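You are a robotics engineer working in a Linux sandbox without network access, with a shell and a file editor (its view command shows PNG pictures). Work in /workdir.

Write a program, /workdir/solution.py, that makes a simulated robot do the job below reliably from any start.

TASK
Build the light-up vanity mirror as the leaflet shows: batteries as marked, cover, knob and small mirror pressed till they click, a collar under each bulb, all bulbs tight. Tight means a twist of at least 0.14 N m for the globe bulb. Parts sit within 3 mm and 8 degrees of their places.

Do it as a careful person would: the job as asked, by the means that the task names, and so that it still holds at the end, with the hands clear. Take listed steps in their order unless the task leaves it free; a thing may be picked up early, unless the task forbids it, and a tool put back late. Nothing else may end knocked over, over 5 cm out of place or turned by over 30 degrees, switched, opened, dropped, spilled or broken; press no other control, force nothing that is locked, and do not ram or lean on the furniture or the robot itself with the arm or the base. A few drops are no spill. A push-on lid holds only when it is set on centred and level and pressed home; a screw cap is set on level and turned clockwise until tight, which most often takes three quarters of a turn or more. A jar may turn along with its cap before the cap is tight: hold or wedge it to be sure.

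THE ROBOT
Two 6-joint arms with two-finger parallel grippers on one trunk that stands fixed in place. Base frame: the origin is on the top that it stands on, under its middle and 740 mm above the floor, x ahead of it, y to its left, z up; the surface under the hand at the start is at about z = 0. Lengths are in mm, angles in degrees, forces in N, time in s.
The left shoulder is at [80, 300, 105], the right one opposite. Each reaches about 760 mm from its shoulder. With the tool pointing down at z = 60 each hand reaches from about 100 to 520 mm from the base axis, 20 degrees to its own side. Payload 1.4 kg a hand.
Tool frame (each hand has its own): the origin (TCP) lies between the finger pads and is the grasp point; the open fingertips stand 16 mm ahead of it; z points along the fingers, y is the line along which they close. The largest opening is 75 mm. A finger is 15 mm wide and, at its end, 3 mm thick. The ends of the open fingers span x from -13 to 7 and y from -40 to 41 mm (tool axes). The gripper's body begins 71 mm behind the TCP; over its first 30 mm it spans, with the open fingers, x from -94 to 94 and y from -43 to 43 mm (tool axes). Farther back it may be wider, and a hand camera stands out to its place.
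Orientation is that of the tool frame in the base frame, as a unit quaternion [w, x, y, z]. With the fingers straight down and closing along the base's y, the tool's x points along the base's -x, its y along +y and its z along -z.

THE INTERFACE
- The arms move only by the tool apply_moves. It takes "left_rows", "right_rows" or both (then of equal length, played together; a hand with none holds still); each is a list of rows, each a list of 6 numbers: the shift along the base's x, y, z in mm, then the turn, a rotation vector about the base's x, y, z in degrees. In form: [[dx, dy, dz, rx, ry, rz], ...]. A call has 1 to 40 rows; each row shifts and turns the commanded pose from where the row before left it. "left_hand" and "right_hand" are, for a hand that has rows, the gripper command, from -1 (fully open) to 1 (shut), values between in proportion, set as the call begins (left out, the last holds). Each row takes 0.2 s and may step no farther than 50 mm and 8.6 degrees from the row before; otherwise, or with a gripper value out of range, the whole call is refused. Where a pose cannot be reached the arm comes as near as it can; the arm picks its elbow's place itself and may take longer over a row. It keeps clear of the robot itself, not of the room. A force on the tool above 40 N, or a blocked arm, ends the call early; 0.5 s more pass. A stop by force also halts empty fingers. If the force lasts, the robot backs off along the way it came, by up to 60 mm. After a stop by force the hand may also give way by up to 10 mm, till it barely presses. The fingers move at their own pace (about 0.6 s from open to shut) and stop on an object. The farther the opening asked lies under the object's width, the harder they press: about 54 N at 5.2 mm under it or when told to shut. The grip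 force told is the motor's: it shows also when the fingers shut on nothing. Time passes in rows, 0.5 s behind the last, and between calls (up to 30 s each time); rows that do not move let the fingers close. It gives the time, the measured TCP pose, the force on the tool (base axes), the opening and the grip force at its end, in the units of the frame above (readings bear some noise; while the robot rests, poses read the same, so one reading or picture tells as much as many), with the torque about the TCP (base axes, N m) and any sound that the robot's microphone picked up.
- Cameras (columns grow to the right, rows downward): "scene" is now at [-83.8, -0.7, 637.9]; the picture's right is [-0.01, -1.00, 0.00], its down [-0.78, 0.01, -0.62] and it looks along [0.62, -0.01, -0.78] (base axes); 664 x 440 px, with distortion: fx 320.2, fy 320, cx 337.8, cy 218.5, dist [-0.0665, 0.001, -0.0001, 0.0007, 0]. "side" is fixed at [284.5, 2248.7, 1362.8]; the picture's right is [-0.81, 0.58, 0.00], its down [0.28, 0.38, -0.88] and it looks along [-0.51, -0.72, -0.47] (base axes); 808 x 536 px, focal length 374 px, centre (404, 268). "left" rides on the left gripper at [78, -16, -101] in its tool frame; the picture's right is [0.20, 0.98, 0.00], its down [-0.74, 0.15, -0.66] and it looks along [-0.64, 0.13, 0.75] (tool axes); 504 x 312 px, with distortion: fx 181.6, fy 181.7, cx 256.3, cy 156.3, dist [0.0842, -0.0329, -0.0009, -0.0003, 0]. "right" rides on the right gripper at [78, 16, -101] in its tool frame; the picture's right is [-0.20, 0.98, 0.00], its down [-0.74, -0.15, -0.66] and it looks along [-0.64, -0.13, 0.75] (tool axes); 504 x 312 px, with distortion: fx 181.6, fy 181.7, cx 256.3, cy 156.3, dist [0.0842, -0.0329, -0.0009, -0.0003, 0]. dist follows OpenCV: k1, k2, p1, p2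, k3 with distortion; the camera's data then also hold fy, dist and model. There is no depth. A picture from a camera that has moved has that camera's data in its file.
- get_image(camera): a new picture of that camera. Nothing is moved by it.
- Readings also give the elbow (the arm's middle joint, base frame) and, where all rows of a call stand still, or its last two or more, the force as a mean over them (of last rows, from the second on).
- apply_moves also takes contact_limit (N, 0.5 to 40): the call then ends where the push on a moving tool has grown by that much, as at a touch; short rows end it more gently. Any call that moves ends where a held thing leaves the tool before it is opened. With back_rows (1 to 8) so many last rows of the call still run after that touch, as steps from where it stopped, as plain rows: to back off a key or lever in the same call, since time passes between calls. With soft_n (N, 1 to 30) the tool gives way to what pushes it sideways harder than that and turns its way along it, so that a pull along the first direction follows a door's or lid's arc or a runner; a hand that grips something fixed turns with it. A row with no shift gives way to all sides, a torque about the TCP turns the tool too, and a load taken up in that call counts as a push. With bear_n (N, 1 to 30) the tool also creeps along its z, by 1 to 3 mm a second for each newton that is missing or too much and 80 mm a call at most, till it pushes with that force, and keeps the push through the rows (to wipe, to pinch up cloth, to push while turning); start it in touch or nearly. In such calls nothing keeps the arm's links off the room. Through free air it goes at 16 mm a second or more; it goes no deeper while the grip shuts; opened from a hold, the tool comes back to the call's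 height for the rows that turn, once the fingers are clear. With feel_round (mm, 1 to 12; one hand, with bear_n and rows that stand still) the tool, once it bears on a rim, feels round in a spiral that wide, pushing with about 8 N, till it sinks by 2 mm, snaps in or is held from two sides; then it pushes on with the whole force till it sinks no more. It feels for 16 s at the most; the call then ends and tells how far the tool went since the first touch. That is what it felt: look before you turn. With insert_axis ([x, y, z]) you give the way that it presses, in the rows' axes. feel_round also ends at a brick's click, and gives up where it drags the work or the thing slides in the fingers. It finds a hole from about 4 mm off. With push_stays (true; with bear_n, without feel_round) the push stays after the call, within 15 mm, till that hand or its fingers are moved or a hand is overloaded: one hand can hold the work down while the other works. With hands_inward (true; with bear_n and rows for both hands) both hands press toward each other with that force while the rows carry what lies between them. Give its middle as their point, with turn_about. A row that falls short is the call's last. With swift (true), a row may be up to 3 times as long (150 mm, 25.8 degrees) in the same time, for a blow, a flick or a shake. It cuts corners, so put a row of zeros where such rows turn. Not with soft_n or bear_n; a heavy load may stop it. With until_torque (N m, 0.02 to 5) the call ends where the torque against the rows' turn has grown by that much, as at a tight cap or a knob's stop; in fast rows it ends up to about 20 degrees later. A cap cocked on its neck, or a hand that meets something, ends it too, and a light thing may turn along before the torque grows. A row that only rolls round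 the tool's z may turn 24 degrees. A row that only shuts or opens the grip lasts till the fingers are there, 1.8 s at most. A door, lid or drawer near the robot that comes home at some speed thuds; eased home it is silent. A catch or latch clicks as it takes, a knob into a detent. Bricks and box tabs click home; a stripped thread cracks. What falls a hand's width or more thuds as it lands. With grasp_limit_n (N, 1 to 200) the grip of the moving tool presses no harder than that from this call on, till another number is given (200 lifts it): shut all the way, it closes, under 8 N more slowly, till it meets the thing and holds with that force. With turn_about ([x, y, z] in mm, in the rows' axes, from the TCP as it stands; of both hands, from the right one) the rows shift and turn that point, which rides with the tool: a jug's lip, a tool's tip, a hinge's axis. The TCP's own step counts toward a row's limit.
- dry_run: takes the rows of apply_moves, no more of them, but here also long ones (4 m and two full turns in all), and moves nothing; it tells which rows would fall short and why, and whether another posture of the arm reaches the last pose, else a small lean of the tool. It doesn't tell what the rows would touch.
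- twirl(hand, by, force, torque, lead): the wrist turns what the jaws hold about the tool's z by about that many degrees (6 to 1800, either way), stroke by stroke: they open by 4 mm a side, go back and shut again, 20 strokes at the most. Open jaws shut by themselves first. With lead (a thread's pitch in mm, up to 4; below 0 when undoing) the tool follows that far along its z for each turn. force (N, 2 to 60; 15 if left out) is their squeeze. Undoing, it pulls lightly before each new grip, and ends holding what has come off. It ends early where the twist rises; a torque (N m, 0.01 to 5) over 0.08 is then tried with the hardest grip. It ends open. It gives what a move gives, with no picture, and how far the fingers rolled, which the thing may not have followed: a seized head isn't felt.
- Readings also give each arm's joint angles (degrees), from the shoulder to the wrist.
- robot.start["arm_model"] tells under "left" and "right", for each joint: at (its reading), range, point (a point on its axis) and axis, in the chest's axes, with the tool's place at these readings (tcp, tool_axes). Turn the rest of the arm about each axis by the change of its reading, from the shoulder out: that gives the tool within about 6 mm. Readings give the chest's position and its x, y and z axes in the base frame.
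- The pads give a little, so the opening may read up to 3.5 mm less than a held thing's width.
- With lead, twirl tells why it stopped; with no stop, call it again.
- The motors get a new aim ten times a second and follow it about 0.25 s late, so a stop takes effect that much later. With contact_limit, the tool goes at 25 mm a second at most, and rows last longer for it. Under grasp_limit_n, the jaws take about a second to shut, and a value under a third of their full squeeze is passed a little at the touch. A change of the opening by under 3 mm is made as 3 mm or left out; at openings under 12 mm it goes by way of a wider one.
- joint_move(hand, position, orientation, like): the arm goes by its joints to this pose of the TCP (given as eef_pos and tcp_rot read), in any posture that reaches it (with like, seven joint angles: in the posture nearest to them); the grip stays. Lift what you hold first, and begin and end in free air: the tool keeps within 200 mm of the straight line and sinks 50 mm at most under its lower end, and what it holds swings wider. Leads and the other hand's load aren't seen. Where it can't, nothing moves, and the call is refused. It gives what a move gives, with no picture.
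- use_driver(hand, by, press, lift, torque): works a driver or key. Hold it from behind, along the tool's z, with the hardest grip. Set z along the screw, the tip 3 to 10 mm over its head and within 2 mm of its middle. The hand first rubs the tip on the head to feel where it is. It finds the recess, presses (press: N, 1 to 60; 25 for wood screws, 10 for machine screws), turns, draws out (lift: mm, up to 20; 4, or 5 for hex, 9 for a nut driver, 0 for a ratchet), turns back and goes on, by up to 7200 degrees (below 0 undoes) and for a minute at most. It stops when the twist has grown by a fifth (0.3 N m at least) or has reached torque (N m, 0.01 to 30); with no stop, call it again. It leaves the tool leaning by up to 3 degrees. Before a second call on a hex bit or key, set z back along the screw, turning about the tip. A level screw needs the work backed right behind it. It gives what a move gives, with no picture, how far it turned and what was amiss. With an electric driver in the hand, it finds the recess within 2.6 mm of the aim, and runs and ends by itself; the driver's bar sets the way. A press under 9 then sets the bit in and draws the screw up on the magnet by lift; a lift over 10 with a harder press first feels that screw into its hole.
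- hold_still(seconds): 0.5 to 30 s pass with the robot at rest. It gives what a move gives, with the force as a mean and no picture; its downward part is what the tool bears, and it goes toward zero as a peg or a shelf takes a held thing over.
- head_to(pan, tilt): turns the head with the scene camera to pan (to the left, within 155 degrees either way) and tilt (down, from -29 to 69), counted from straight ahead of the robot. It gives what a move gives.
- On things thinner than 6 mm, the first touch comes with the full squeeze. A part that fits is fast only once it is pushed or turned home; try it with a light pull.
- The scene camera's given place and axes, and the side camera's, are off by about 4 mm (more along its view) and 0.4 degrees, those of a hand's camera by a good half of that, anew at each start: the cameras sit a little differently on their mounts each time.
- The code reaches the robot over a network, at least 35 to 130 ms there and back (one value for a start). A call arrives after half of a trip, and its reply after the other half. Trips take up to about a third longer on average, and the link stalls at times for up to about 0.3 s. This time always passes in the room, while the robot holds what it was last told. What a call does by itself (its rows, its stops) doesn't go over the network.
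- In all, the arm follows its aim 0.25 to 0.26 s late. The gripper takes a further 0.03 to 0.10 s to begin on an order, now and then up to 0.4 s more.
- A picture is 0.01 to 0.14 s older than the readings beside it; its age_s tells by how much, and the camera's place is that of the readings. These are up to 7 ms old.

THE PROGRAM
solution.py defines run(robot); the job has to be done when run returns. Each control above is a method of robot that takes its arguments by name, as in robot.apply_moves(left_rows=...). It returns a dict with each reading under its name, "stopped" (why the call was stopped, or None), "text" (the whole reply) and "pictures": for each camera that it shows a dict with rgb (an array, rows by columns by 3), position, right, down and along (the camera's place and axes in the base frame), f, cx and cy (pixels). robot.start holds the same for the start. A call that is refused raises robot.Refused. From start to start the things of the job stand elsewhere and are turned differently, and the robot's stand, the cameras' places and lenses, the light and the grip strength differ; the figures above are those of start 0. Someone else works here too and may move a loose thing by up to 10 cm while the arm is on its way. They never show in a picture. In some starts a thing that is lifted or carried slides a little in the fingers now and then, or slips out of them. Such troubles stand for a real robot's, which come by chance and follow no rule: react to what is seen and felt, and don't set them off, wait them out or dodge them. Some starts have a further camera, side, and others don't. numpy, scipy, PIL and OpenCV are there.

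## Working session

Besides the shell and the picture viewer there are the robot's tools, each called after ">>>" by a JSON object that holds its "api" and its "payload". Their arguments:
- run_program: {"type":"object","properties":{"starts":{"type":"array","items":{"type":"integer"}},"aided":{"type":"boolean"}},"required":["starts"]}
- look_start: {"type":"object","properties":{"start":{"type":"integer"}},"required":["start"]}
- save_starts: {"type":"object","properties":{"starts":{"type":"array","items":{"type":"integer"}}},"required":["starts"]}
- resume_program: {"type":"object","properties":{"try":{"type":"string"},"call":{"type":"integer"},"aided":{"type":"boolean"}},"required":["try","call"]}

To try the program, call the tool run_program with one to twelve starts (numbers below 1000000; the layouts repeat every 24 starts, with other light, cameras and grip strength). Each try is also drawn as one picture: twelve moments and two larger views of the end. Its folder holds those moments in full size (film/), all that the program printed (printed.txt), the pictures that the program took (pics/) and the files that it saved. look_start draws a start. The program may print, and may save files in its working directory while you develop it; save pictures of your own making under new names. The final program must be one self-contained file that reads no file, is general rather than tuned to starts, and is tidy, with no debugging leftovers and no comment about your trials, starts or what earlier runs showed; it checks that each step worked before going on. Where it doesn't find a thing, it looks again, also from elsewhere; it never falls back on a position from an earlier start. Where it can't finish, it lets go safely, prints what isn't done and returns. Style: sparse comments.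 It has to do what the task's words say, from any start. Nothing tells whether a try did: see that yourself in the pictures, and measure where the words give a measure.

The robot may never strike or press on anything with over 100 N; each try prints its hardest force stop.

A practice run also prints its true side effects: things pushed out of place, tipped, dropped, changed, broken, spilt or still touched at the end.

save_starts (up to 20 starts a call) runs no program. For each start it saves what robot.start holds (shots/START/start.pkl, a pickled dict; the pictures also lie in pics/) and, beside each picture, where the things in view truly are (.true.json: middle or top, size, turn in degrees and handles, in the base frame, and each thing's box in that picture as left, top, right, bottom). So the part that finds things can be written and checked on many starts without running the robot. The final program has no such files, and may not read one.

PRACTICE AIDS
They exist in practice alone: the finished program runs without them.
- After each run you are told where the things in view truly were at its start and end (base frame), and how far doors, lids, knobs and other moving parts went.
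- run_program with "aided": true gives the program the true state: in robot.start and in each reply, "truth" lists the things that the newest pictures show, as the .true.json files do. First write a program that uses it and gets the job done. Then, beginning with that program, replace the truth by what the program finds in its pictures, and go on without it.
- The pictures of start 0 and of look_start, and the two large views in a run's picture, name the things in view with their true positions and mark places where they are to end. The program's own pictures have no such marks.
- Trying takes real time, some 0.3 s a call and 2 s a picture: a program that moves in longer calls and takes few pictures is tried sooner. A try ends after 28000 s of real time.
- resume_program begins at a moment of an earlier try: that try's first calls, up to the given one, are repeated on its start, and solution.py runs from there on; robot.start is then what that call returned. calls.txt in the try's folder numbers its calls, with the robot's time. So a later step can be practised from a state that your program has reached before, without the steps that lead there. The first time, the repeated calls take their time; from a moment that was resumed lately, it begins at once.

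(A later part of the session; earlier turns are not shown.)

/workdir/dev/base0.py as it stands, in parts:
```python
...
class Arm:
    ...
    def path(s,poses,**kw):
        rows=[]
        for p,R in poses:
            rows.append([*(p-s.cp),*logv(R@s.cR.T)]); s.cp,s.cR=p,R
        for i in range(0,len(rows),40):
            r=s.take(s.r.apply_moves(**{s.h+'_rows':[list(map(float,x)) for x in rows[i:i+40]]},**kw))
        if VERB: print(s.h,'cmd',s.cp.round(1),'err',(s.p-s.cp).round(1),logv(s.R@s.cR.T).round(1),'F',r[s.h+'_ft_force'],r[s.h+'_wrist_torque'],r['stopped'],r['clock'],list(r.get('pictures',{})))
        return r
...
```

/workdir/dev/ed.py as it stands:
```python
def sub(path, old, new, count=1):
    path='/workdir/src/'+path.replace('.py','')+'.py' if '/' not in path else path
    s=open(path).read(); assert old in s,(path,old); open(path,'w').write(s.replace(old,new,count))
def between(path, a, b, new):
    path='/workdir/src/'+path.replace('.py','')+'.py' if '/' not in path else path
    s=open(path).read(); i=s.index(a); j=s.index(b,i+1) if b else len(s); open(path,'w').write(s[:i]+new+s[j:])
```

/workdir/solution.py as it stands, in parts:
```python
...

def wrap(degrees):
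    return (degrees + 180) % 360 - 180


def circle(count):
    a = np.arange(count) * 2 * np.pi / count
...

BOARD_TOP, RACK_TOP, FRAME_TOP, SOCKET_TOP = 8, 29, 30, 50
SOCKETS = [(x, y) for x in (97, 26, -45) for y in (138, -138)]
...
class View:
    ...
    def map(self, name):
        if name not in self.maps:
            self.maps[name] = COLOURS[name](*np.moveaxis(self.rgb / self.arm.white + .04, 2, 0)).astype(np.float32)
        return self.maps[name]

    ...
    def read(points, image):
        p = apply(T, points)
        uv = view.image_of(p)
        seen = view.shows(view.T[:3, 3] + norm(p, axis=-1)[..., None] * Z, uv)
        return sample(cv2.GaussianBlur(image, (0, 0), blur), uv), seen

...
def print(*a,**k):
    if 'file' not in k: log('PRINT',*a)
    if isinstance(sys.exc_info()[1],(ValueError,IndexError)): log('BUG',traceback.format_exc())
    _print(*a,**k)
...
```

```bash
cd /workdir; cat src/[a-z]_*.py > solution.py; python -m pyflakes solution.py 2>&1 | head; python - <<'E'
import ast,re
s=open('solution.py').read(); t=ast.parse(s)
names=[n.name for n in ast.walk(t) if isinstance(n,(ast.FunctionDef,ast.ClassDef))]
for n in ast.walk(t):
    if isinstance(n,ast.Assign) and n.col_offset in (0,4):
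        for tg in n.targets:
            names+=[x.id for x in ast.walk(tg) if isinstance(x,ast.Name)]
    if isinstance(n,ast.Attribute) and isinstance(n.ctx,ast.Store): names.append(n.attr)
print([n for n in set(names) if len(re.findall(r'\b'+n+r'\b',s))<2])
print(max(map(len,s.splitlines())), sum(len(l)>120 for l in s.splitlines()))
print([l for l in s.splitlines() if '#' in l])
print(re.findall(r'open\(|pickle|truth|print\(.*',s))
E
ls runs/036_start58 | head -40; head -5 runs/036_start58/calls.txt; cat runs/036_start58/printed.txt | head -30
```

```text
python3.13: No module named pyflakes
['RACK_TOP', 'wrap']
124 3
['# ---------------------------------------------------------------- geometry', '# -------------------------------------------------------------- kinematics', '# -------------------------------------------------------------------- arms', '# Joint offsets, compliance, backlash, base shift, base tilt, camera shift, camera turn.', '# ------------------------------------------------------- shapes and clearance', "# ------------------------------------------------- the kit, in the frame's axes", '# ---------------------------------------------------------------- pictures', '# --------------------------------------------------- the frame as a landmark', '# ------------------------------------------------------------------- parts', '# ------------------------------------------------------------ finding parts', '# ------------------------------------- the bench: what is where, and getting about', '# ---------------------------------------------------------- choosing a grasp', '# ------------------------------------------------------- taking and setting down', "            # The thread's tip is in the socket's mouth, so the globe's offset tells how the bulb leans.",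 '# ----------------------------------------------------------------- the job']
["print(f'trying again: {trouble}')", "print(f'trying again: {trouble}')", "print('the mirror is built')", 'print(f\'{trouble}; not fitted: {missing or "any part"}\')']
102.state
148.state
199.state
257.state
286.state
313.state
359.state
384.state
409.state
434.state
459.state
484.state
559.state
60.state
639.state
714.state
789.state
868.state
calls.txt
film
film.png
hover.pkl
log.pkl
log.txt
pics
printed.txt
solution.py
start.pkl
1 1.6 s apply_moves
2 3.8 s apply_moves
3 5.5 s apply_moves
4 7.7 s apply_moves
5 13.9 s apply_moves
trying again: the collar is gone
the mirror is built
```

```bash
cd /workdir; python - <<'E'
exec(open('/workdir/dev/ed.py').read())
sub('a_geom','''def wrap(degrees):
    return (degrees + 180) % 360 - 180


''','')
sub('c_room','BOARD_TOP, RACK_TOP, FRAME_TOP, SOCKET_TOP = 8, 29, 30, 50','BOARD_TOP, FRAME_TOP, SOCKET_TOP = 8, 30, 50')
E
cat src/[a-z]_*.py > solution.py; awk 'length>120' solution.py; python -c "
import importlib.util,sys
exec(open('solution.py').read()); print('ok')"; grep -c . solution.py; cp -r src dev/src_037; df -h /workdir | tail -1; du -sh runs
```

```text
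    worth = [sharpness(v, T[:3, 3]) * v.shows(np.vstack([rim + 9 * d for d in (X, -X, Y, -Y)])).mean() ** 2 for v in views]
        return [Solid(pose(ball[:3]), (0, 0, 0), ball[3]) for ball in body_balls(arm, a, np.array([[-10, 0, -80, 115.]]))]
        return cells[free & (cells[:, 0] > -.4 * beyond) & (on_frame | (frame_solids(self.frame())[0].distance(cells) > 0))]
ok
1784
/dev/vda        252G  3.8G   78G   5% /
2.3G	runs
```

>>> {"api": "run_program", "payload": {"starts": [72,88,91,94]}}

```text
start 72: the program ran to its end; ended at 2042 s after 1021 calls; force stops 0; side effects: none; picture: runs/037_start72/film.png
truly, at the start (base frame, mm): bulb collar middle [201.0, 398.0, 17.0], turned 180.0 degrees; bulb collar middle [307.0, 410.0, 17.0], turned -89.0 degrees; bulb collar middle [408.0, 375.0, 17.0], turned -135.0 degrees; bulb collar middle [250.0, -248.0, 17.0], turned -90.0 degrees; bulb collar middle [345.0, -224.0, 17.0], turned -96.0 degrees; bulb collar middle [420.0, -248.0, 17.0], turned -90.0 degrees; globe bulb middle [172.0, 198.0, 16.0], turned -32.0 degrees; globe bulb middle [478.0, 317.0, 25.0], turned -104.0 degrees; globe bulb middle [420.0, 310.0, 44.0], turned -90.0 degrees; globe bulb middle [450.0, -377.0, 21.0], turned -100.0 degrees; globe bulb middle [502.0, -255.0, 25.0], turned -39.0 degrees; globe bulb middle [420.0, -170.0, 44.0], turned -90.0 degrees; battery middle [232.0, -385.0, 12.0], turned -77.0 degrees; battery middle [281.0, -323.0, 15.0], turned -90.0 degrees; battery middle [322.0, -402.0, 7.0], turned 29.0 degrees; battery cover middle [393.0, 493.0, 18.0], turned 3.0 degrees
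truly, at the end (base frame, mm): bulb collar middle [371.0, 207.0, 39.0], turned 58.0 degrees; bulb collar middle [442.0, 208.0, 39.0], turned 137.0 degrees; bulb collar middle [300.0, 208.0, 39.0], turned 136.0 degrees; bulb collar middle [299.0, -67.0, 39.0], turned -59.0 degrees; bulb collar middle [370.0, -68.0, 39.0], turned 24.0 degrees; bulb collar middle [441.0, -68.0, 39.0], turned 1.0 degrees; globe bulb middle [371.0, 208.0, 65.0], turned 70.0 degrees; globe bulb middle [300.0, 208.0, 65.0], turned -175.0 degrees; globe bulb middle [442.0, 208.0, 65.0], turned -164.0 degrees; globe bulb middle [300.0, -68.0, 65.0], turned -148.0 degrees; globe bulb middle [371.0, -68.0, 65.0], turned -100.0 degrees; globe bulb middle [442.0, -68.0, 65.0], turned -29.0 degrees; battery cover middle [245.0, 102.0, 40.0], turned -90.0 degrees; dimmer knob middle [245.0, -45.0, 39.0], turned -59.0 degrees; magnifying mirror middle [323.0, 8.0, 40.0], turned -97.0 degrees; pink pyjama shorts middle [381.0, -533.0, 28.0], its own corners (two of the hem, then the upper outer ends) [[387.0, -489.0, 1.0], [256.0, -498.0, 1.0], [261.0, -601.0, 7.0], [404.0, -629.0, 2.0]], the middle of its top edge [302.0, -552.0, 1.0], 19% lying open
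trying again: no hold on the bulb
trying again: the bulb lies otherwise
trying again: the bulb lies otherwise
the mirror is built

start 88: the program ran to its end; ended at 2769 s after 1353 calls; force stops 0; side effects: none; picture: runs/037_start88/film.png
truly, at the start (base frame, mm): bulb collar middle [380.0, 374.0, 17.0], turned -66.0 degrees; bulb collar middle [476.0, 414.0, 17.0], turned -171.0 degrees; bulb collar middle [335.0, -248.0, 17.0], turned -90.0 degrees; bulb collar middle [400.0, -262.0, 17.0], turned -144.0 degrees; globe bulb middle [193.0, 426.0, 21.0], turned -175.0 degrees; globe bulb middle [327.0, 348.0, 24.0], turned 13.0 degrees; globe bulb middle [481.0, 329.0, 25.0], turned -155.0 degrees; globe bulb middle [321.0, -128.0, 25.0], turned 168.0 degrees; globe bulb middle [514.0, -274.0, 25.0], turned -89.0 degrees; globe bulb middle [535.0, -178.0, 25.0], turned 127.0 degrees; battery middle [371.0, -357.0, 15.0], turned 64.0 degrees; battery cover middle [338.0, 507.0, 18.0], turned 28.0 degrees; dimmer knob middle [283.0, -384.0, 8.0], turned -13.0 degrees; magnifying mirror middle [543.0, -345.0, 15.0], turned -155.0 degrees; mirror frame middle [345.0, 70.0, 29.0], turned -90.0 degrees; craft board middle [450.0, 70.0, 15.0], turned -90.0 degrees
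truly, at the end (base frame, mm): bulb collar middle [299.0, 209.0, 39.0], turned 165.0 degrees; bulb collar middle [441.0, 209.0, 39.0], turned 148.0 degrees; bulb collar middle [371.0, 209.0, 39.0], turned 97.0 degrees; bulb collar middle [442.0, -67.0, 39.0], turned -2.0 degrees; globe bulb middle [300.0, 208.0, 65.0], turned 129.0 degrees; globe bulb middle [442.0, 209.0, 65.0], turned 91.0 degrees; globe bulb middle [442.0, -67.0, 65.0], turned -92.0 degrees; globe bulb middle [371.0, 209.0, 65.0], turned 107.0 degrees; battery cover middle [245.0, 102.0, 40.0], turned -90.0 degrees; pink pyjama shorts middle [376.0, -534.0, 34.0], its own corners (two of the hem, then the upper outer ends) [[386.0, -488.0, 1.0], [257.0, -497.0, 1.0], [258.0, -601.0, 5.0], [406.0, -627.0, 2.0]], the middle of its top edge [300.0, -554.0, 1.0], 18% lying open; mirror frame middle [345.0, 70.0, 29.0], turned -90.0 degrees
trying again: the collar is gone
trying again: the bulb is gone
trying again: the bulb is gone
trying again: the bulb is gone
trying again: the bulb is gone
trying again: the bulb is gone
trying again: the bulb is gone
trying again: the bulb is gone
trying again: the bulb is gone
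trying again: no hold on the bulb
trying again: the bulb lies otherwise
the mirror is built

start 91: the program ran to its end; ended at 2199 s after 1100 calls; force stops 0; side effects: none; picture: runs/037_start91/film.png
truly, at the start (base frame, mm): bulb collar middle [212.0, 387.0, 17.0], turned 113.0 degrees; bulb collar middle [335.0, 388.0, 17.0], turned -90.0 degrees; bulb collar middle [432.0, 369.0, 17.0], turned 51.0 degrees; bulb collar middle [271.0, -254.0, 17.0], turned 115.0 degrees; bulb collar middle [335.0, -248.0, 17.0], turned -90.0 degrees; bulb collar middle [437.0, -247.0, 17.0], turned 139.0 degrees; globe bulb middle [167.0, 282.0, 17.0], turned -121.0 degrees; globe bulb middle [392.0, 266.0, 32.0], turned -141.0 degrees; globe bulb middle [499.0, 416.0, 25.0], turned 158.0 degrees; globe bulb middle [194.0, -175.0, 21.0], turned -161.0 degrees; globe bulb middle [335.0, -170.0, 44.0], turned -90.0 degrees; globe bulb middle [502.0, -233.0, 25.0], turned 153.0 degrees; battery middle [281.0, -323.0, 15.0], turned -90.0 degrees; battery middle [371.0, -341.0, 15.0], turned -6.0 degrees; battery cover middle [417.0, 519.0, 17.0], turned 148.0 degrees; dimmer knob middle [285.0, -411.0, 8.0], turned 52.0 degrees
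truly, at the end (base frame, mm): bulb collar middle [372.0, 206.0, 39.0], turned -28.0 degrees; bulb collar middle [442.0, 206.0, 39.0], turned 132.0 degrees; bulb collar middle [301.0, 208.0, 39.0], turned 168.0 degrees; bulb collar middle [370.0, -69.0, 39.0], turned -170.0 degrees; bulb collar middle [298.0, -68.0, 39.0], turned -15.0 degrees; bulb collar middle [440.0, -69.0, 39.0], turned -145.0 degrees; globe bulb middle [372.0, 207.0, 65.0], turned 108.0 degrees; globe bulb middle [301.0, 208.0, 65.0], turned -93.0 degrees; globe bulb middle [298.0, -68.0, 65.0], turned -159.0 degrees; globe bulb middle [369.0, -69.0, 65.0], turned -130.0 degrees; globe bulb middle [443.0, 206.0, 65.0], turned -122.0 degrees; globe bulb middle [440.0, -70.0, 65.0], turned -117.0 degrees; battery cover middle [245.0, 102.0, 40.0], turned 90.0 degrees; dimmer knob middle [244.0, -45.0, 39.0], turned 110.0 degrees; magnifying mirror middle [322.0, 7.0, 40.0], turned -51.0 degrees; pink pyjama shorts middle [376.0, -534.0, 33.0], its own corners (two of the hem, then the upper outer ends) [[386.0, -488.0, 1.0], [257.0, -497.0, 1.0], [257.0, -601.0, 5.0], [406.0, -627.0, 2.0]], the middle of its top edge [300.0, -554.0, 1.0], 18% lying open
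trying again: the collar is gone
trying again: the bulb lies otherwise
trying again: no hold on the bulb
trying again: no bulb was in sight
the mirror is built

start 94: the program ran to its end; ended at 2384 s after 1169 calls; force stops 0; side effects: none; picture: runs/037_start94/film.png
truly, at the start (base frame, mm): bulb collar middle [203.0, 511.0, 17.0], turned -75.0 degrees; bulb collar middle [352.0, 452.0, 17.0], turned -167.0 degrees; bulb collar middle [383.0, 624.0, 14.0], turned -177.0 degrees; bulb collar middle [250.0, -148.0, 17.0], turned -90.0 degrees; bulb collar middle [335.0, -148.0, 17.0], turned -90.0 degrees; bulb collar middle [401.0, -150.0, 17.0], turned 108.0 degrees; globe bulb middle [482.0, 426.0, 25.0], turned 106.0 degrees; globe bulb middle [423.0, 450.0, 25.0], turned 5.0 degrees; globe bulb middle [175.0, -3.0, 16.0], turned 142.0 degrees; globe bulb middle [488.0, -98.0, 25.0], turned -1.0 degrees; globe bulb middle [561.0, -125.0, 25.0], turned -38.0 degrees; battery middle [382.0, -282.0, 7.0], turned 168.0 degrees; battery middle [220.0, -322.0, 7.0], turned 114.0 degrees; battery middle [327.0, -223.0, 15.0], turned -90.0 degrees; battery cover middle [385.0, 542.0, 18.0], turned 169.0 degrees; dimmer knob middle [299.0, -282.0, 12.0], turned -92.0 degrees
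truly, at the end (base frame, mm): bulb collar middle [442.0, 308.0, 39.0], turned 135.0 degrees; bulb collar middle [442.0, 32.0, 39.0], turned 161.0 degrees; bulb collar middle [371.0, 33.0, 39.0], turned 152.0 degrees; bulb collar middle [371.0, 308.0, 39.0], turned -89.0 degrees; bulb collar middle [301.0, 308.0, 39.0], turned -58.0 degrees; bulb collar middle [300.0, 32.0, 39.0], turned 137.0 degrees; globe bulb middle [300.0, 32.0, 65.0], turned -165.0 degrees; globe bulb middle [371.0, 308.0, 65.0], turned 107.0 degrees; globe bulb middle [300.0, 308.0, 65.0], turned 162.0 degrees; globe bulb middle [442.0, 308.0, 65.0], turned 175.0 degrees; globe bulb middle [442.0, 32.0, 65.0], turned -108.0 degrees; globe bulb middle [371.0, 32.0, 65.0], turned -109.0 degrees; battery cover middle [245.0, 202.0, 40.0], turned 90.0 degrees; dimmer knob middle [245.0, 55.0, 39.0], turned -47.0 degrees; magnifying mirror middle [323.0, 108.0, 40.0], turned -106.0 degrees; pink pyjama shorts middle [382.0, -433.0, 31.0], its own corners (two of the hem, then the upper outer ends) [[387.0, -388.0, 1.0], [251.0, -409.0, 2.0], [260.0, -507.0, 2.0], [406.0, -527.0, 2.0]], the middle of its top edge [300.0, -454.0, 2.0], 18% lying open
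trying again: no hold on the knob
trying again: no hold on the knob
trying again: no hold on the knob
trying again: out of reach
trying again: no collar was in sight
trying again: the bulb has turned in the fingers
the mirror is built
```

View /workdir/runs/037_start88/film.png

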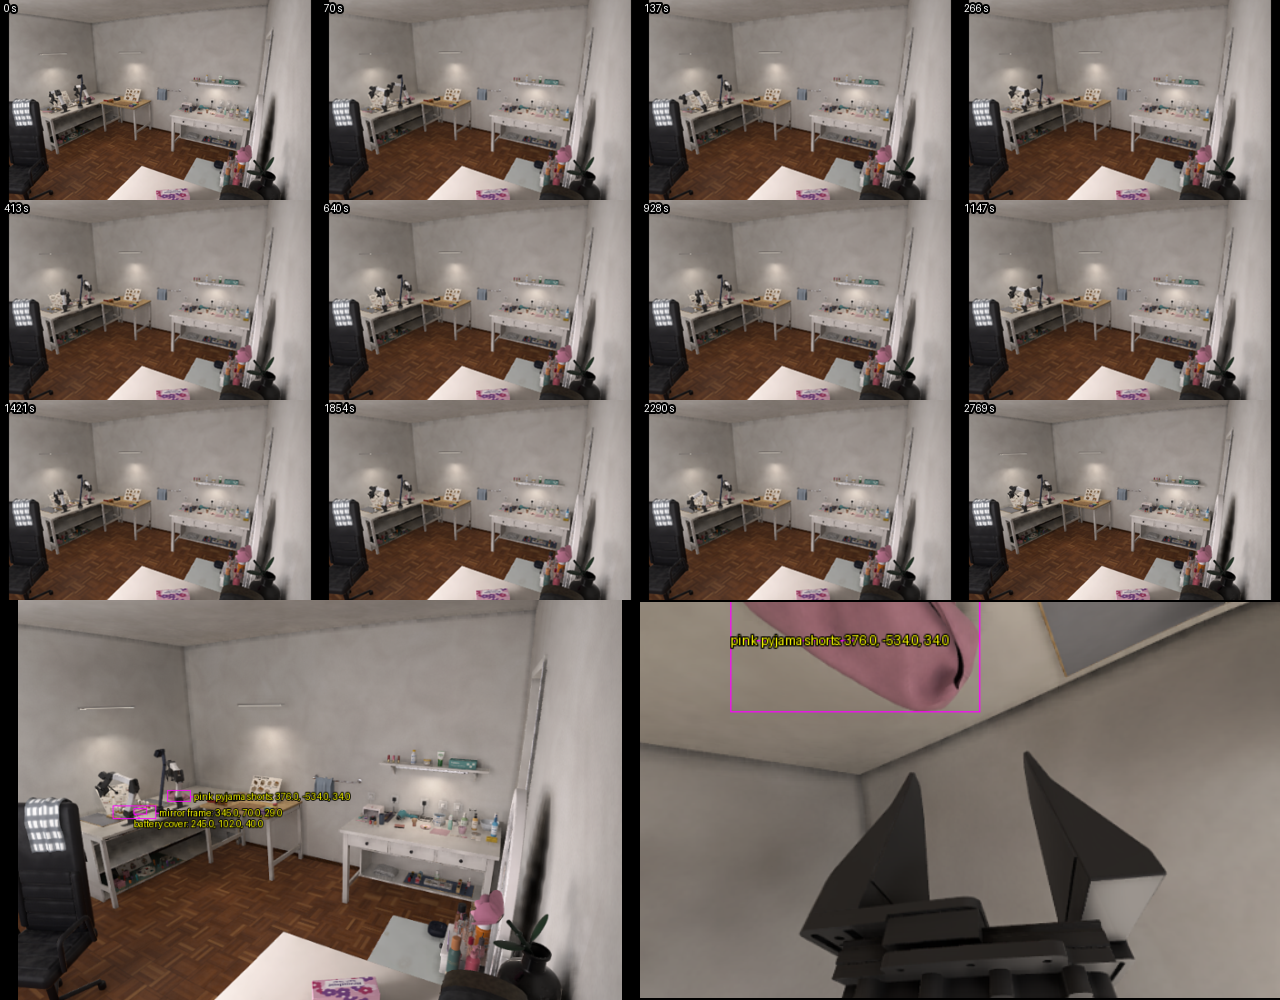

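```bash
cd /workdir; ls runs/037_start88 runs/037_start88/film; ls runs/037_start88/pics | wc -l; ls runs/037_start88/pics | tail -8; cat runs/037_start88/pics/$(ls runs/037_start88/pics | grep json | tail -1) | head -c 1500; tail -5 runs/037_start88/calls.txt
```

```text
runs/037_start88:
calls.txt
film
film.png
pics
printed.txt
solution.py

runs/037_start88/film:
00_0s.png
01_70s.png
02_137s.png
03_266s.png
04_413s.png
05_640s.png
06_928s.png
07_1147s.png
08_1421s.png
09_1854s.png
10_2290s.png
11_2769s.png
628
992_right.json
992_right.png
994_right.json
994_right.png
997_left.json
997_left.png
999_left.json
999_left.png
{"position": [242.1, 492.9, 309.6], "right": [0.9379, 0.269, 0.2191], "down": [0.2497, -0.9618, 0.1121], "along": [0.2409, -0.0505, -0.9693], "f": 181.6, "cx": 256.3, "cy": 156.3, "fy": 181.7, "dist": [0.0842, -0.0329, -0.0009, -0.0003, 0], "model": "radial", "age_s": 0.044}1349 2761.6 s joint_move
1350 2762.5 s apply_moves
1351 2764.7 s apply_moves
1352 2765.5 s joint_move
1353 2768.9 s apply_moves
```

```bash
cd /workdir; cat > dev/pics.py <<'E'
import sys,glob,os,cv2,numpy as np
# pics.py run "n1,n2,..|last:k|a:b:step" cols scale
d='runs/%s/pics/'%sys.argv[1]; fs=sorted(glob.glob(d+'*.png'),key=lambda f:int(os.path.basename(f).split('_')[0]))
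ns=[int(os.path.basename(f).split('_')[0]) for f in fs]; a=sys.argv[2]
if a.startswith('last:'): sel=fs[-int(a[5:]):]
elif ':' in a: lo,hi,st=map(int,a.split(':')); sel=[f for f,n in zip(fs,ns) if lo<=n<=hi][::st]
else: sel=[fs[int(np.argmin(abs(np.array(ns)-int(k))))] for k in a.split(',')]
cols=int(sys.argv[3]); sc=float(sys.argv[4]); ims=[]
for f in sel:
    im=cv2.resize(cv2.imread(f)[::-1,::-1].copy(),(int(504*sc),int(312*sc)),interpolation=cv2.INTER_AREA if sc<1 else cv2.INTER_CUBIC); cv2.putText(im,os.path.basename(f)[:-4],(4,16),0,.55,(0,255,255),2); ims.append(im)
while len(ims)%cols: ims.append(0*ims[0])
os.makedirs('v',exist_ok=True); cv2.imwrite(sys.argv[5] if len(sys.argv)>5 else 'v/a.png',np.vstack([np.hstack(ims[i:i+cols]) for i in range(0,len(ims),cols)])); print(len(sel))
E
python dev/pics.py 037_start88 1150:1353:3 4 .8; ls runs/037_start88/pics | grep png | sed 's/.png//' | sort -n | awk -F_ '$1>500{printf "%s%s ",$1,substr($2,1,1)}'
```

```text
13
502l 504l 506l 510l 515l 520r 522r 527r 530r 532r 536r 541r 547l 549l 555l 557l 566l 568l 573l 575l 577l 584l 590l 594l 597l 602l 608l 613l 618l 623l 629l 648r 650r 655r 657r 659r 677r 686r 688r 694r 698r 701r 706r 711r 717r 722r 727r 732r 750r 752r 757r 760r 770l 772l 777l 779l 781l 788l 793l 797l 800l 806l 811l 816l 821l 826l 832l 879r 881r 888l 891r 893r 895r 900r 902r 909l 912r 914r 916r 920r 922r 929l 932r 934r 936r 941r 943r 950l 953r 955r 957r 961r 963r 970l 973r 975r 977r 980r 982r 984r 986r 988r 990r 992r 994r 997l 999l 1001l 1003l 1005l 1007l 1009l 1011l 1017r 1019r 1026l 1029r 1031r 1033r 1037r 1039r 1046l 1049r 1051r 1053r 1057r 1059r 1067l 1070r 1072r 1074r 1078r 1080r 1095l 1098r 1100r 1102r 1108l 1110l 1115l 1117l 1127r 1129r 1134r 1136r 1138r 1143r 1148r 1152r 1155r 1160r 1166r 1171r 1176r 1181r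 1186r 1204l 1207l 1213l 1217l 1219l 1224l 1226l 1235l 1237l 1242l 1244l 1246l 1251l 1256l 1260l 1263l 1269l 1274l 1279l 1284l 1289l 1294l 1325r 1327r 1334r 1336r 1345r 1347r 1352r 1354r 1356r 1361r 1366r 1370r 1373r 1378r 1383r 1389r 1394r 1399r 1404r 
```

View /workdir/v/a.png

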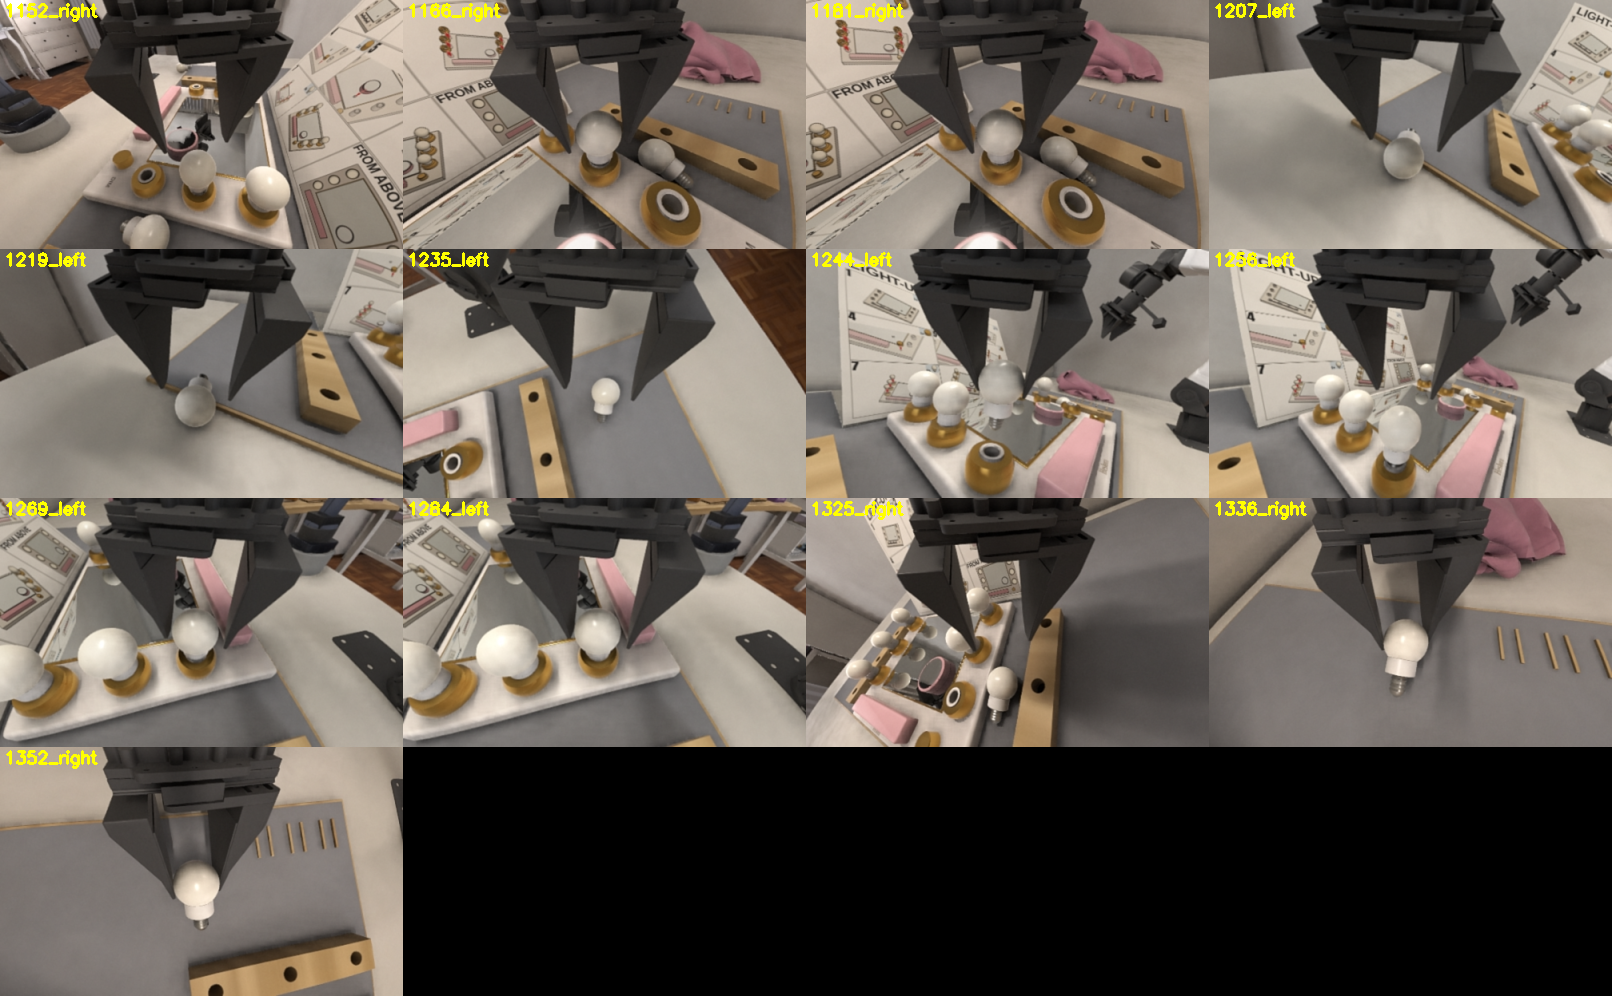

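```bash
cd /workdir; python dev/pics.py 037_start88 1361,1373,1383,1404 2 1.3 v/b.png; python dev/pics.py 037_start88 879,881,888,891,893,895,900,902,920,922,941,943,1017,1019,1078,1080,1108,1110,1127,1129 4 .9
```

```text
4
20
```

View /workdir/v/b.png

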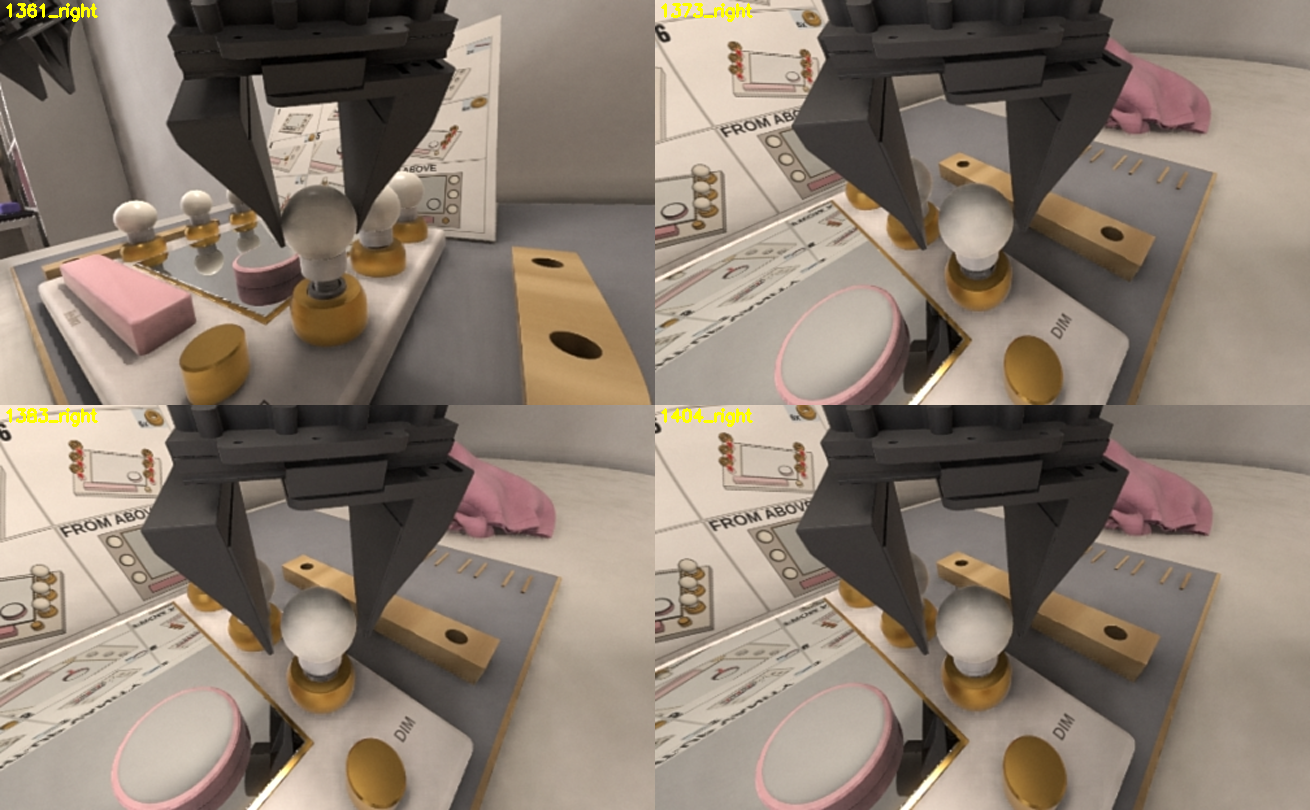

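View /workdir/v/a.png

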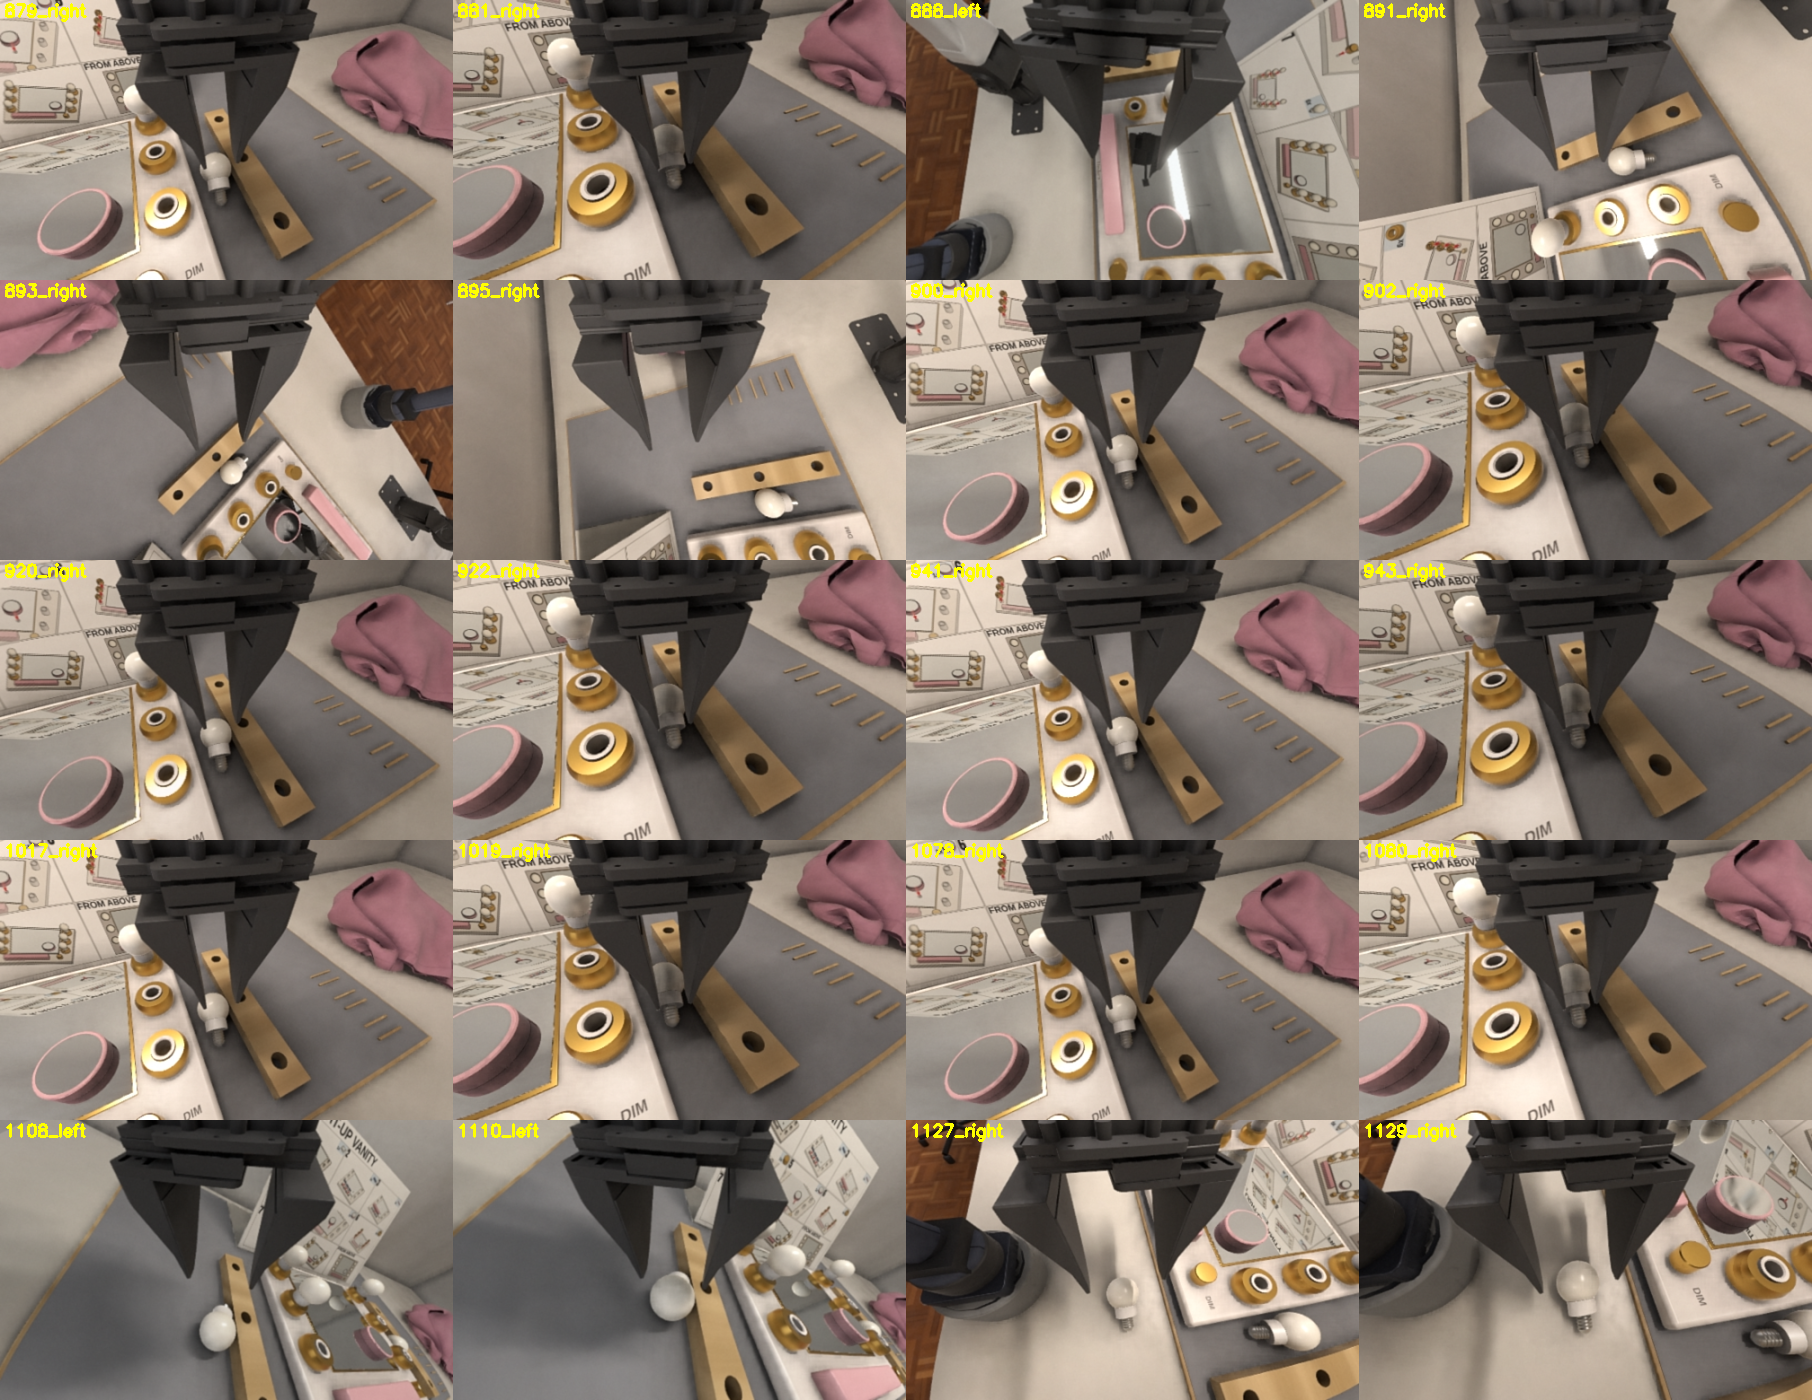

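```bash
cd /workdir; for s in 94 72 91; do echo; echo $s; ls runs/037_start$s/pics | grep png | sed 's/.png//' | sort -n | awk -F_ '{printf "%s%s ",$1,substr($2,1,1)}'; done
```

```text
94
000l 000r 000s 000s 008l 012l 016l 019l 021l 024l 028r 031r 034r 036r 039r 043r 045r 048r 050r 052r 055r 059l 061l 063l 066l 068l 071l 073l 076l 078l 081l 087r 089r 095r 098r 100r 109r 121r 123r 133r 135r 138r 142r 155r 157r 162r 165r 176l 178l 183l 185l 188l 196l 208l 210l 215l 218l 220l 224l 225l 230l 246r 249r 265l 268r 270r 272r 277r 279r 295l 298r 300r 304r 306r 322l 326r 328r 330r 334r 336r 341r 343r 346r 357r 370r 372r 377r 379r 381r 388r 401l 403l 408l 410l 412l 422l 427l 431l 433l 439l 441l 443l 448l 453l 457l 459l 466l 470l 472l 477l 479l 481l 485l 490l 495l 497l 502l 504l 506l 510l 515l 519l 521l 527l 529l 531l 537l 542l 544l 546l 549l 551l 553l 555l 557l 559l 561l 563l 566r 568r 570r 573r 575r 577r 582l 587r 589r 594r 597r 599r 603r 608r 612r 614r 620r 622r 632l 634l 640l 643l 652l 654l 659l 661l 663l 667l 673l 677l 680l 685l 690l 696l 701l 706l 711l 730r 732r 737r 739r 749r 751r 756r 758r 760r 769r 774r 779l 782l 787l 793l 798l 803l 808l 813l 818l 824l 841l 843l 848l 850l 860l 862l 867l 869l 871l 875l 880l 884l 887l 892l 897l 903l 908l 913l 918l 937r 939r 944r 946r 955r 957r 962r 964r 966r 973r 978r 983l 987l 992l 997l 1002l 1007l 1012l 1017l 1035l 1037l 1042l 1044l 1055l 1057l 1059l 1061l 1065l 1067l 1072l 1074l 1077l 1081l 1086l 1090l 1093l 1098l 1103l 1108l 1113l 1118l 1124l 1141l 1143l 1148l 1150l 1159l 1161l 1166l 1168l 1170l 1174l 1180l 1184l 1187l 1192l 1197l 1202l 1207l 1212l 1217l 
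72
000l 000r 000s 000s 008l 011l 014l 017l 020l 023l 027r 031r 034r 037r 040r 042r 045r 047r 050r 052r 055r 057r 060r 062r 066l 069l 071l 073l 076l 078l 081l 083l 089r 091r 102r 104r 106r 110r 123r 125r 131r 133r 145l 147l 152l 154l 157l 163l 177r 179r 184r 187r 198l 200l 205l 207l 209l 214l 225l 227l 233l 235l 237l 252l 253l 258l 274r 276r 282r 284r 286r 290r 303r 305r 310r 312r 314r 318r 332l 334l 339l 342l 344l 349l 354l 359r 361r 367r 369r 371r 376r 381r 387l 389l 394l 396l 398l 403l 408l 414r 416r 421r 423r 425r 429r 434r 440l 442l 447l 449l 451l 455l 460l 466r 468r 473r 475r 477r 482r 487r 493l 495l 500l 502l 504l 513l 518l 523l 526l 531l 536l 542l 547l 552l 558l 577r 579r 584r 586r 588r 592r 597r 601r 604r 610r 615r 620r 625r 631r 636r 641r 660l 662l 667l 669l 678l 681l 686l 688l 690l 694l 699l 703l 706l 711l 717l 722l 727l 732l 738l 756r 758r 774l 777r 779r 783r 785r 790r 792r 801r 803r 809r 811r 813r 822r 827r 831r 834r 839r 844r 850r 855r 860r 865r 884l 886l 891l 893l 895l 902l 907l 911l 914l 920l 925l 930l 935l 940l 945l 964r 966r 973l 978r 984l 990r 992r 997r 999r 1008r 1010r 1015r 1017r 1019r 1025r 1030r 1034r 1037r 1043r 1048r 1053r 1058r 1063r 1068r 
91
000l 000r 000s 008l 010l 013l 015l 018l 020l 024r 027r 030r 033r 036r 038r 041r 043r 045r 048r 050r 053r 055r 059l 062l 066l 068l 071l 073l 075l 078l 080l 086r 088r 103r 106r 108r 115r 128r 130r 136r 138r 150l 152l 157l 159l 162l 168l 183r 185r 190r 192r 203l 206l 211l 213l 215l 220l 232l 234l 240l 242l 244l 250l 251l 257l 274r 276r 281r 283r 285r 291r 303r 305r 311r 313r 315r 319r 333l 335l 341l 343l 345l 347l 352l 354l 359l 361l 363l 370l 375l 380r 382r 387r 390r 392r 396r 401r 406l 408l 414l 416l 418l 423l 428l 433r 435r 441r 443r 445r 451r 456r 462l 464l 469l 471l 473l 480l 485l 491r 493r 498r 500r 502r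 508r 513r 519l 521l 526l 528l 530l 536l 541l 545l 549l 554l 559l 564l 570l 575l 580l 608r 610r 615r 617r 626r 628r 633r 635r 637r 642r 648r 652r 655r 660r 665r 671r 676r 681r 686r 705l 707l 712l 714l 723l 725l 731l 733l 735l 739l 744l 748l 751l 756l 762l 767l 772l 777l 782l 801r 803r 808r 810r 820r 822r 827r 829r 831r 837r 842r 846r 849r 854r 859r 865r 870r 875r 880r 899l 904l 908l 910l 919l 921l 923l 925l 929l 931l 936l 938l 948l 950l 955l 957l 959l 963l 968l 972l 975l 980l 985l 991l 996l 1001l 1006l 1021l 1023l 1026l 1028l 1030l 1032l 1034l 1036l 1038l 1040l 1043r 1045r 1047r 1049r 1051r 1053r 1055r 1060l 1065l 1067l 1072l 1074l 1084r 1086r 1091r 1093r 1095r 1103r 1108r 1112r 1115r 1120r 1126r 1131r 1136r 1141r 1146r 
```

```bash
cd /workdir; python dev/pics.py 037_start94 246,249,268,270,277,279,298,300,304,306,328,330,334,336,341,343,1059,1061,1065,1067,1072,1074,1093,1217 4 .9; grep -nE "^(2[3-9][0-9]|3[0-2][0-9]) " runs/037_start94/calls.txt | awk '{printf "%s:%s ",$2,substr($4,1,1)}'
```

```text
24
433.2:g 437.6:a 441.8:a 441.9:g 444.2:a 444.3:g 446.8:a 446.9:g 449.4:j 455.2:a 456.2:a 456.3:g 458.7:a 458.8:g 461.1:a 462.1:a 463.4:a 464.4:a 465.6:a 466.6:a 467.8:a 468.9:a 469.7:j 470.7:a 472.9:a 473.8:j 477.0:a 480.9:a 481.0:g 484.7:a 488.5:a 488.6:g 490.6:a 490.8:g 494.4:j 497.2:a 498.2:a 498.3:g 500.6:a 500.8:g 503.0:a 504.3:a 505.5:a 506.5:a 508.4:a 509.4:a 510.6:a 511.6:a 512.5:j 513.5:a 515.7:a 516.5:j 520.0:a 524.3:a 524.4:g 528.6:a 534.1:a 534.3:g 536.1:a 536.2:g 538.5:a 538.6:g 542.2:j 546.3:a 547.3:a 547.4:g 549.7:a 549.8:g 552.1:a 554.3:a 555.1:a 557.1:a 557.2:g 561.2:a 561.3:g 563.2:a 563.4:g 564.6:a 565.7:a 566.7:a 567.9:a 570.1:a 571.4:a 572.6:a 573.6:a 575.8:a 577.1:a 577.2:g 578.5:a 579.7:a 580.9:a 581.9:a 583.0:a 584.3:a 585.1:a 587.5:a 588.4:j 592.5:a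 593.5:a 593.6:g 
```

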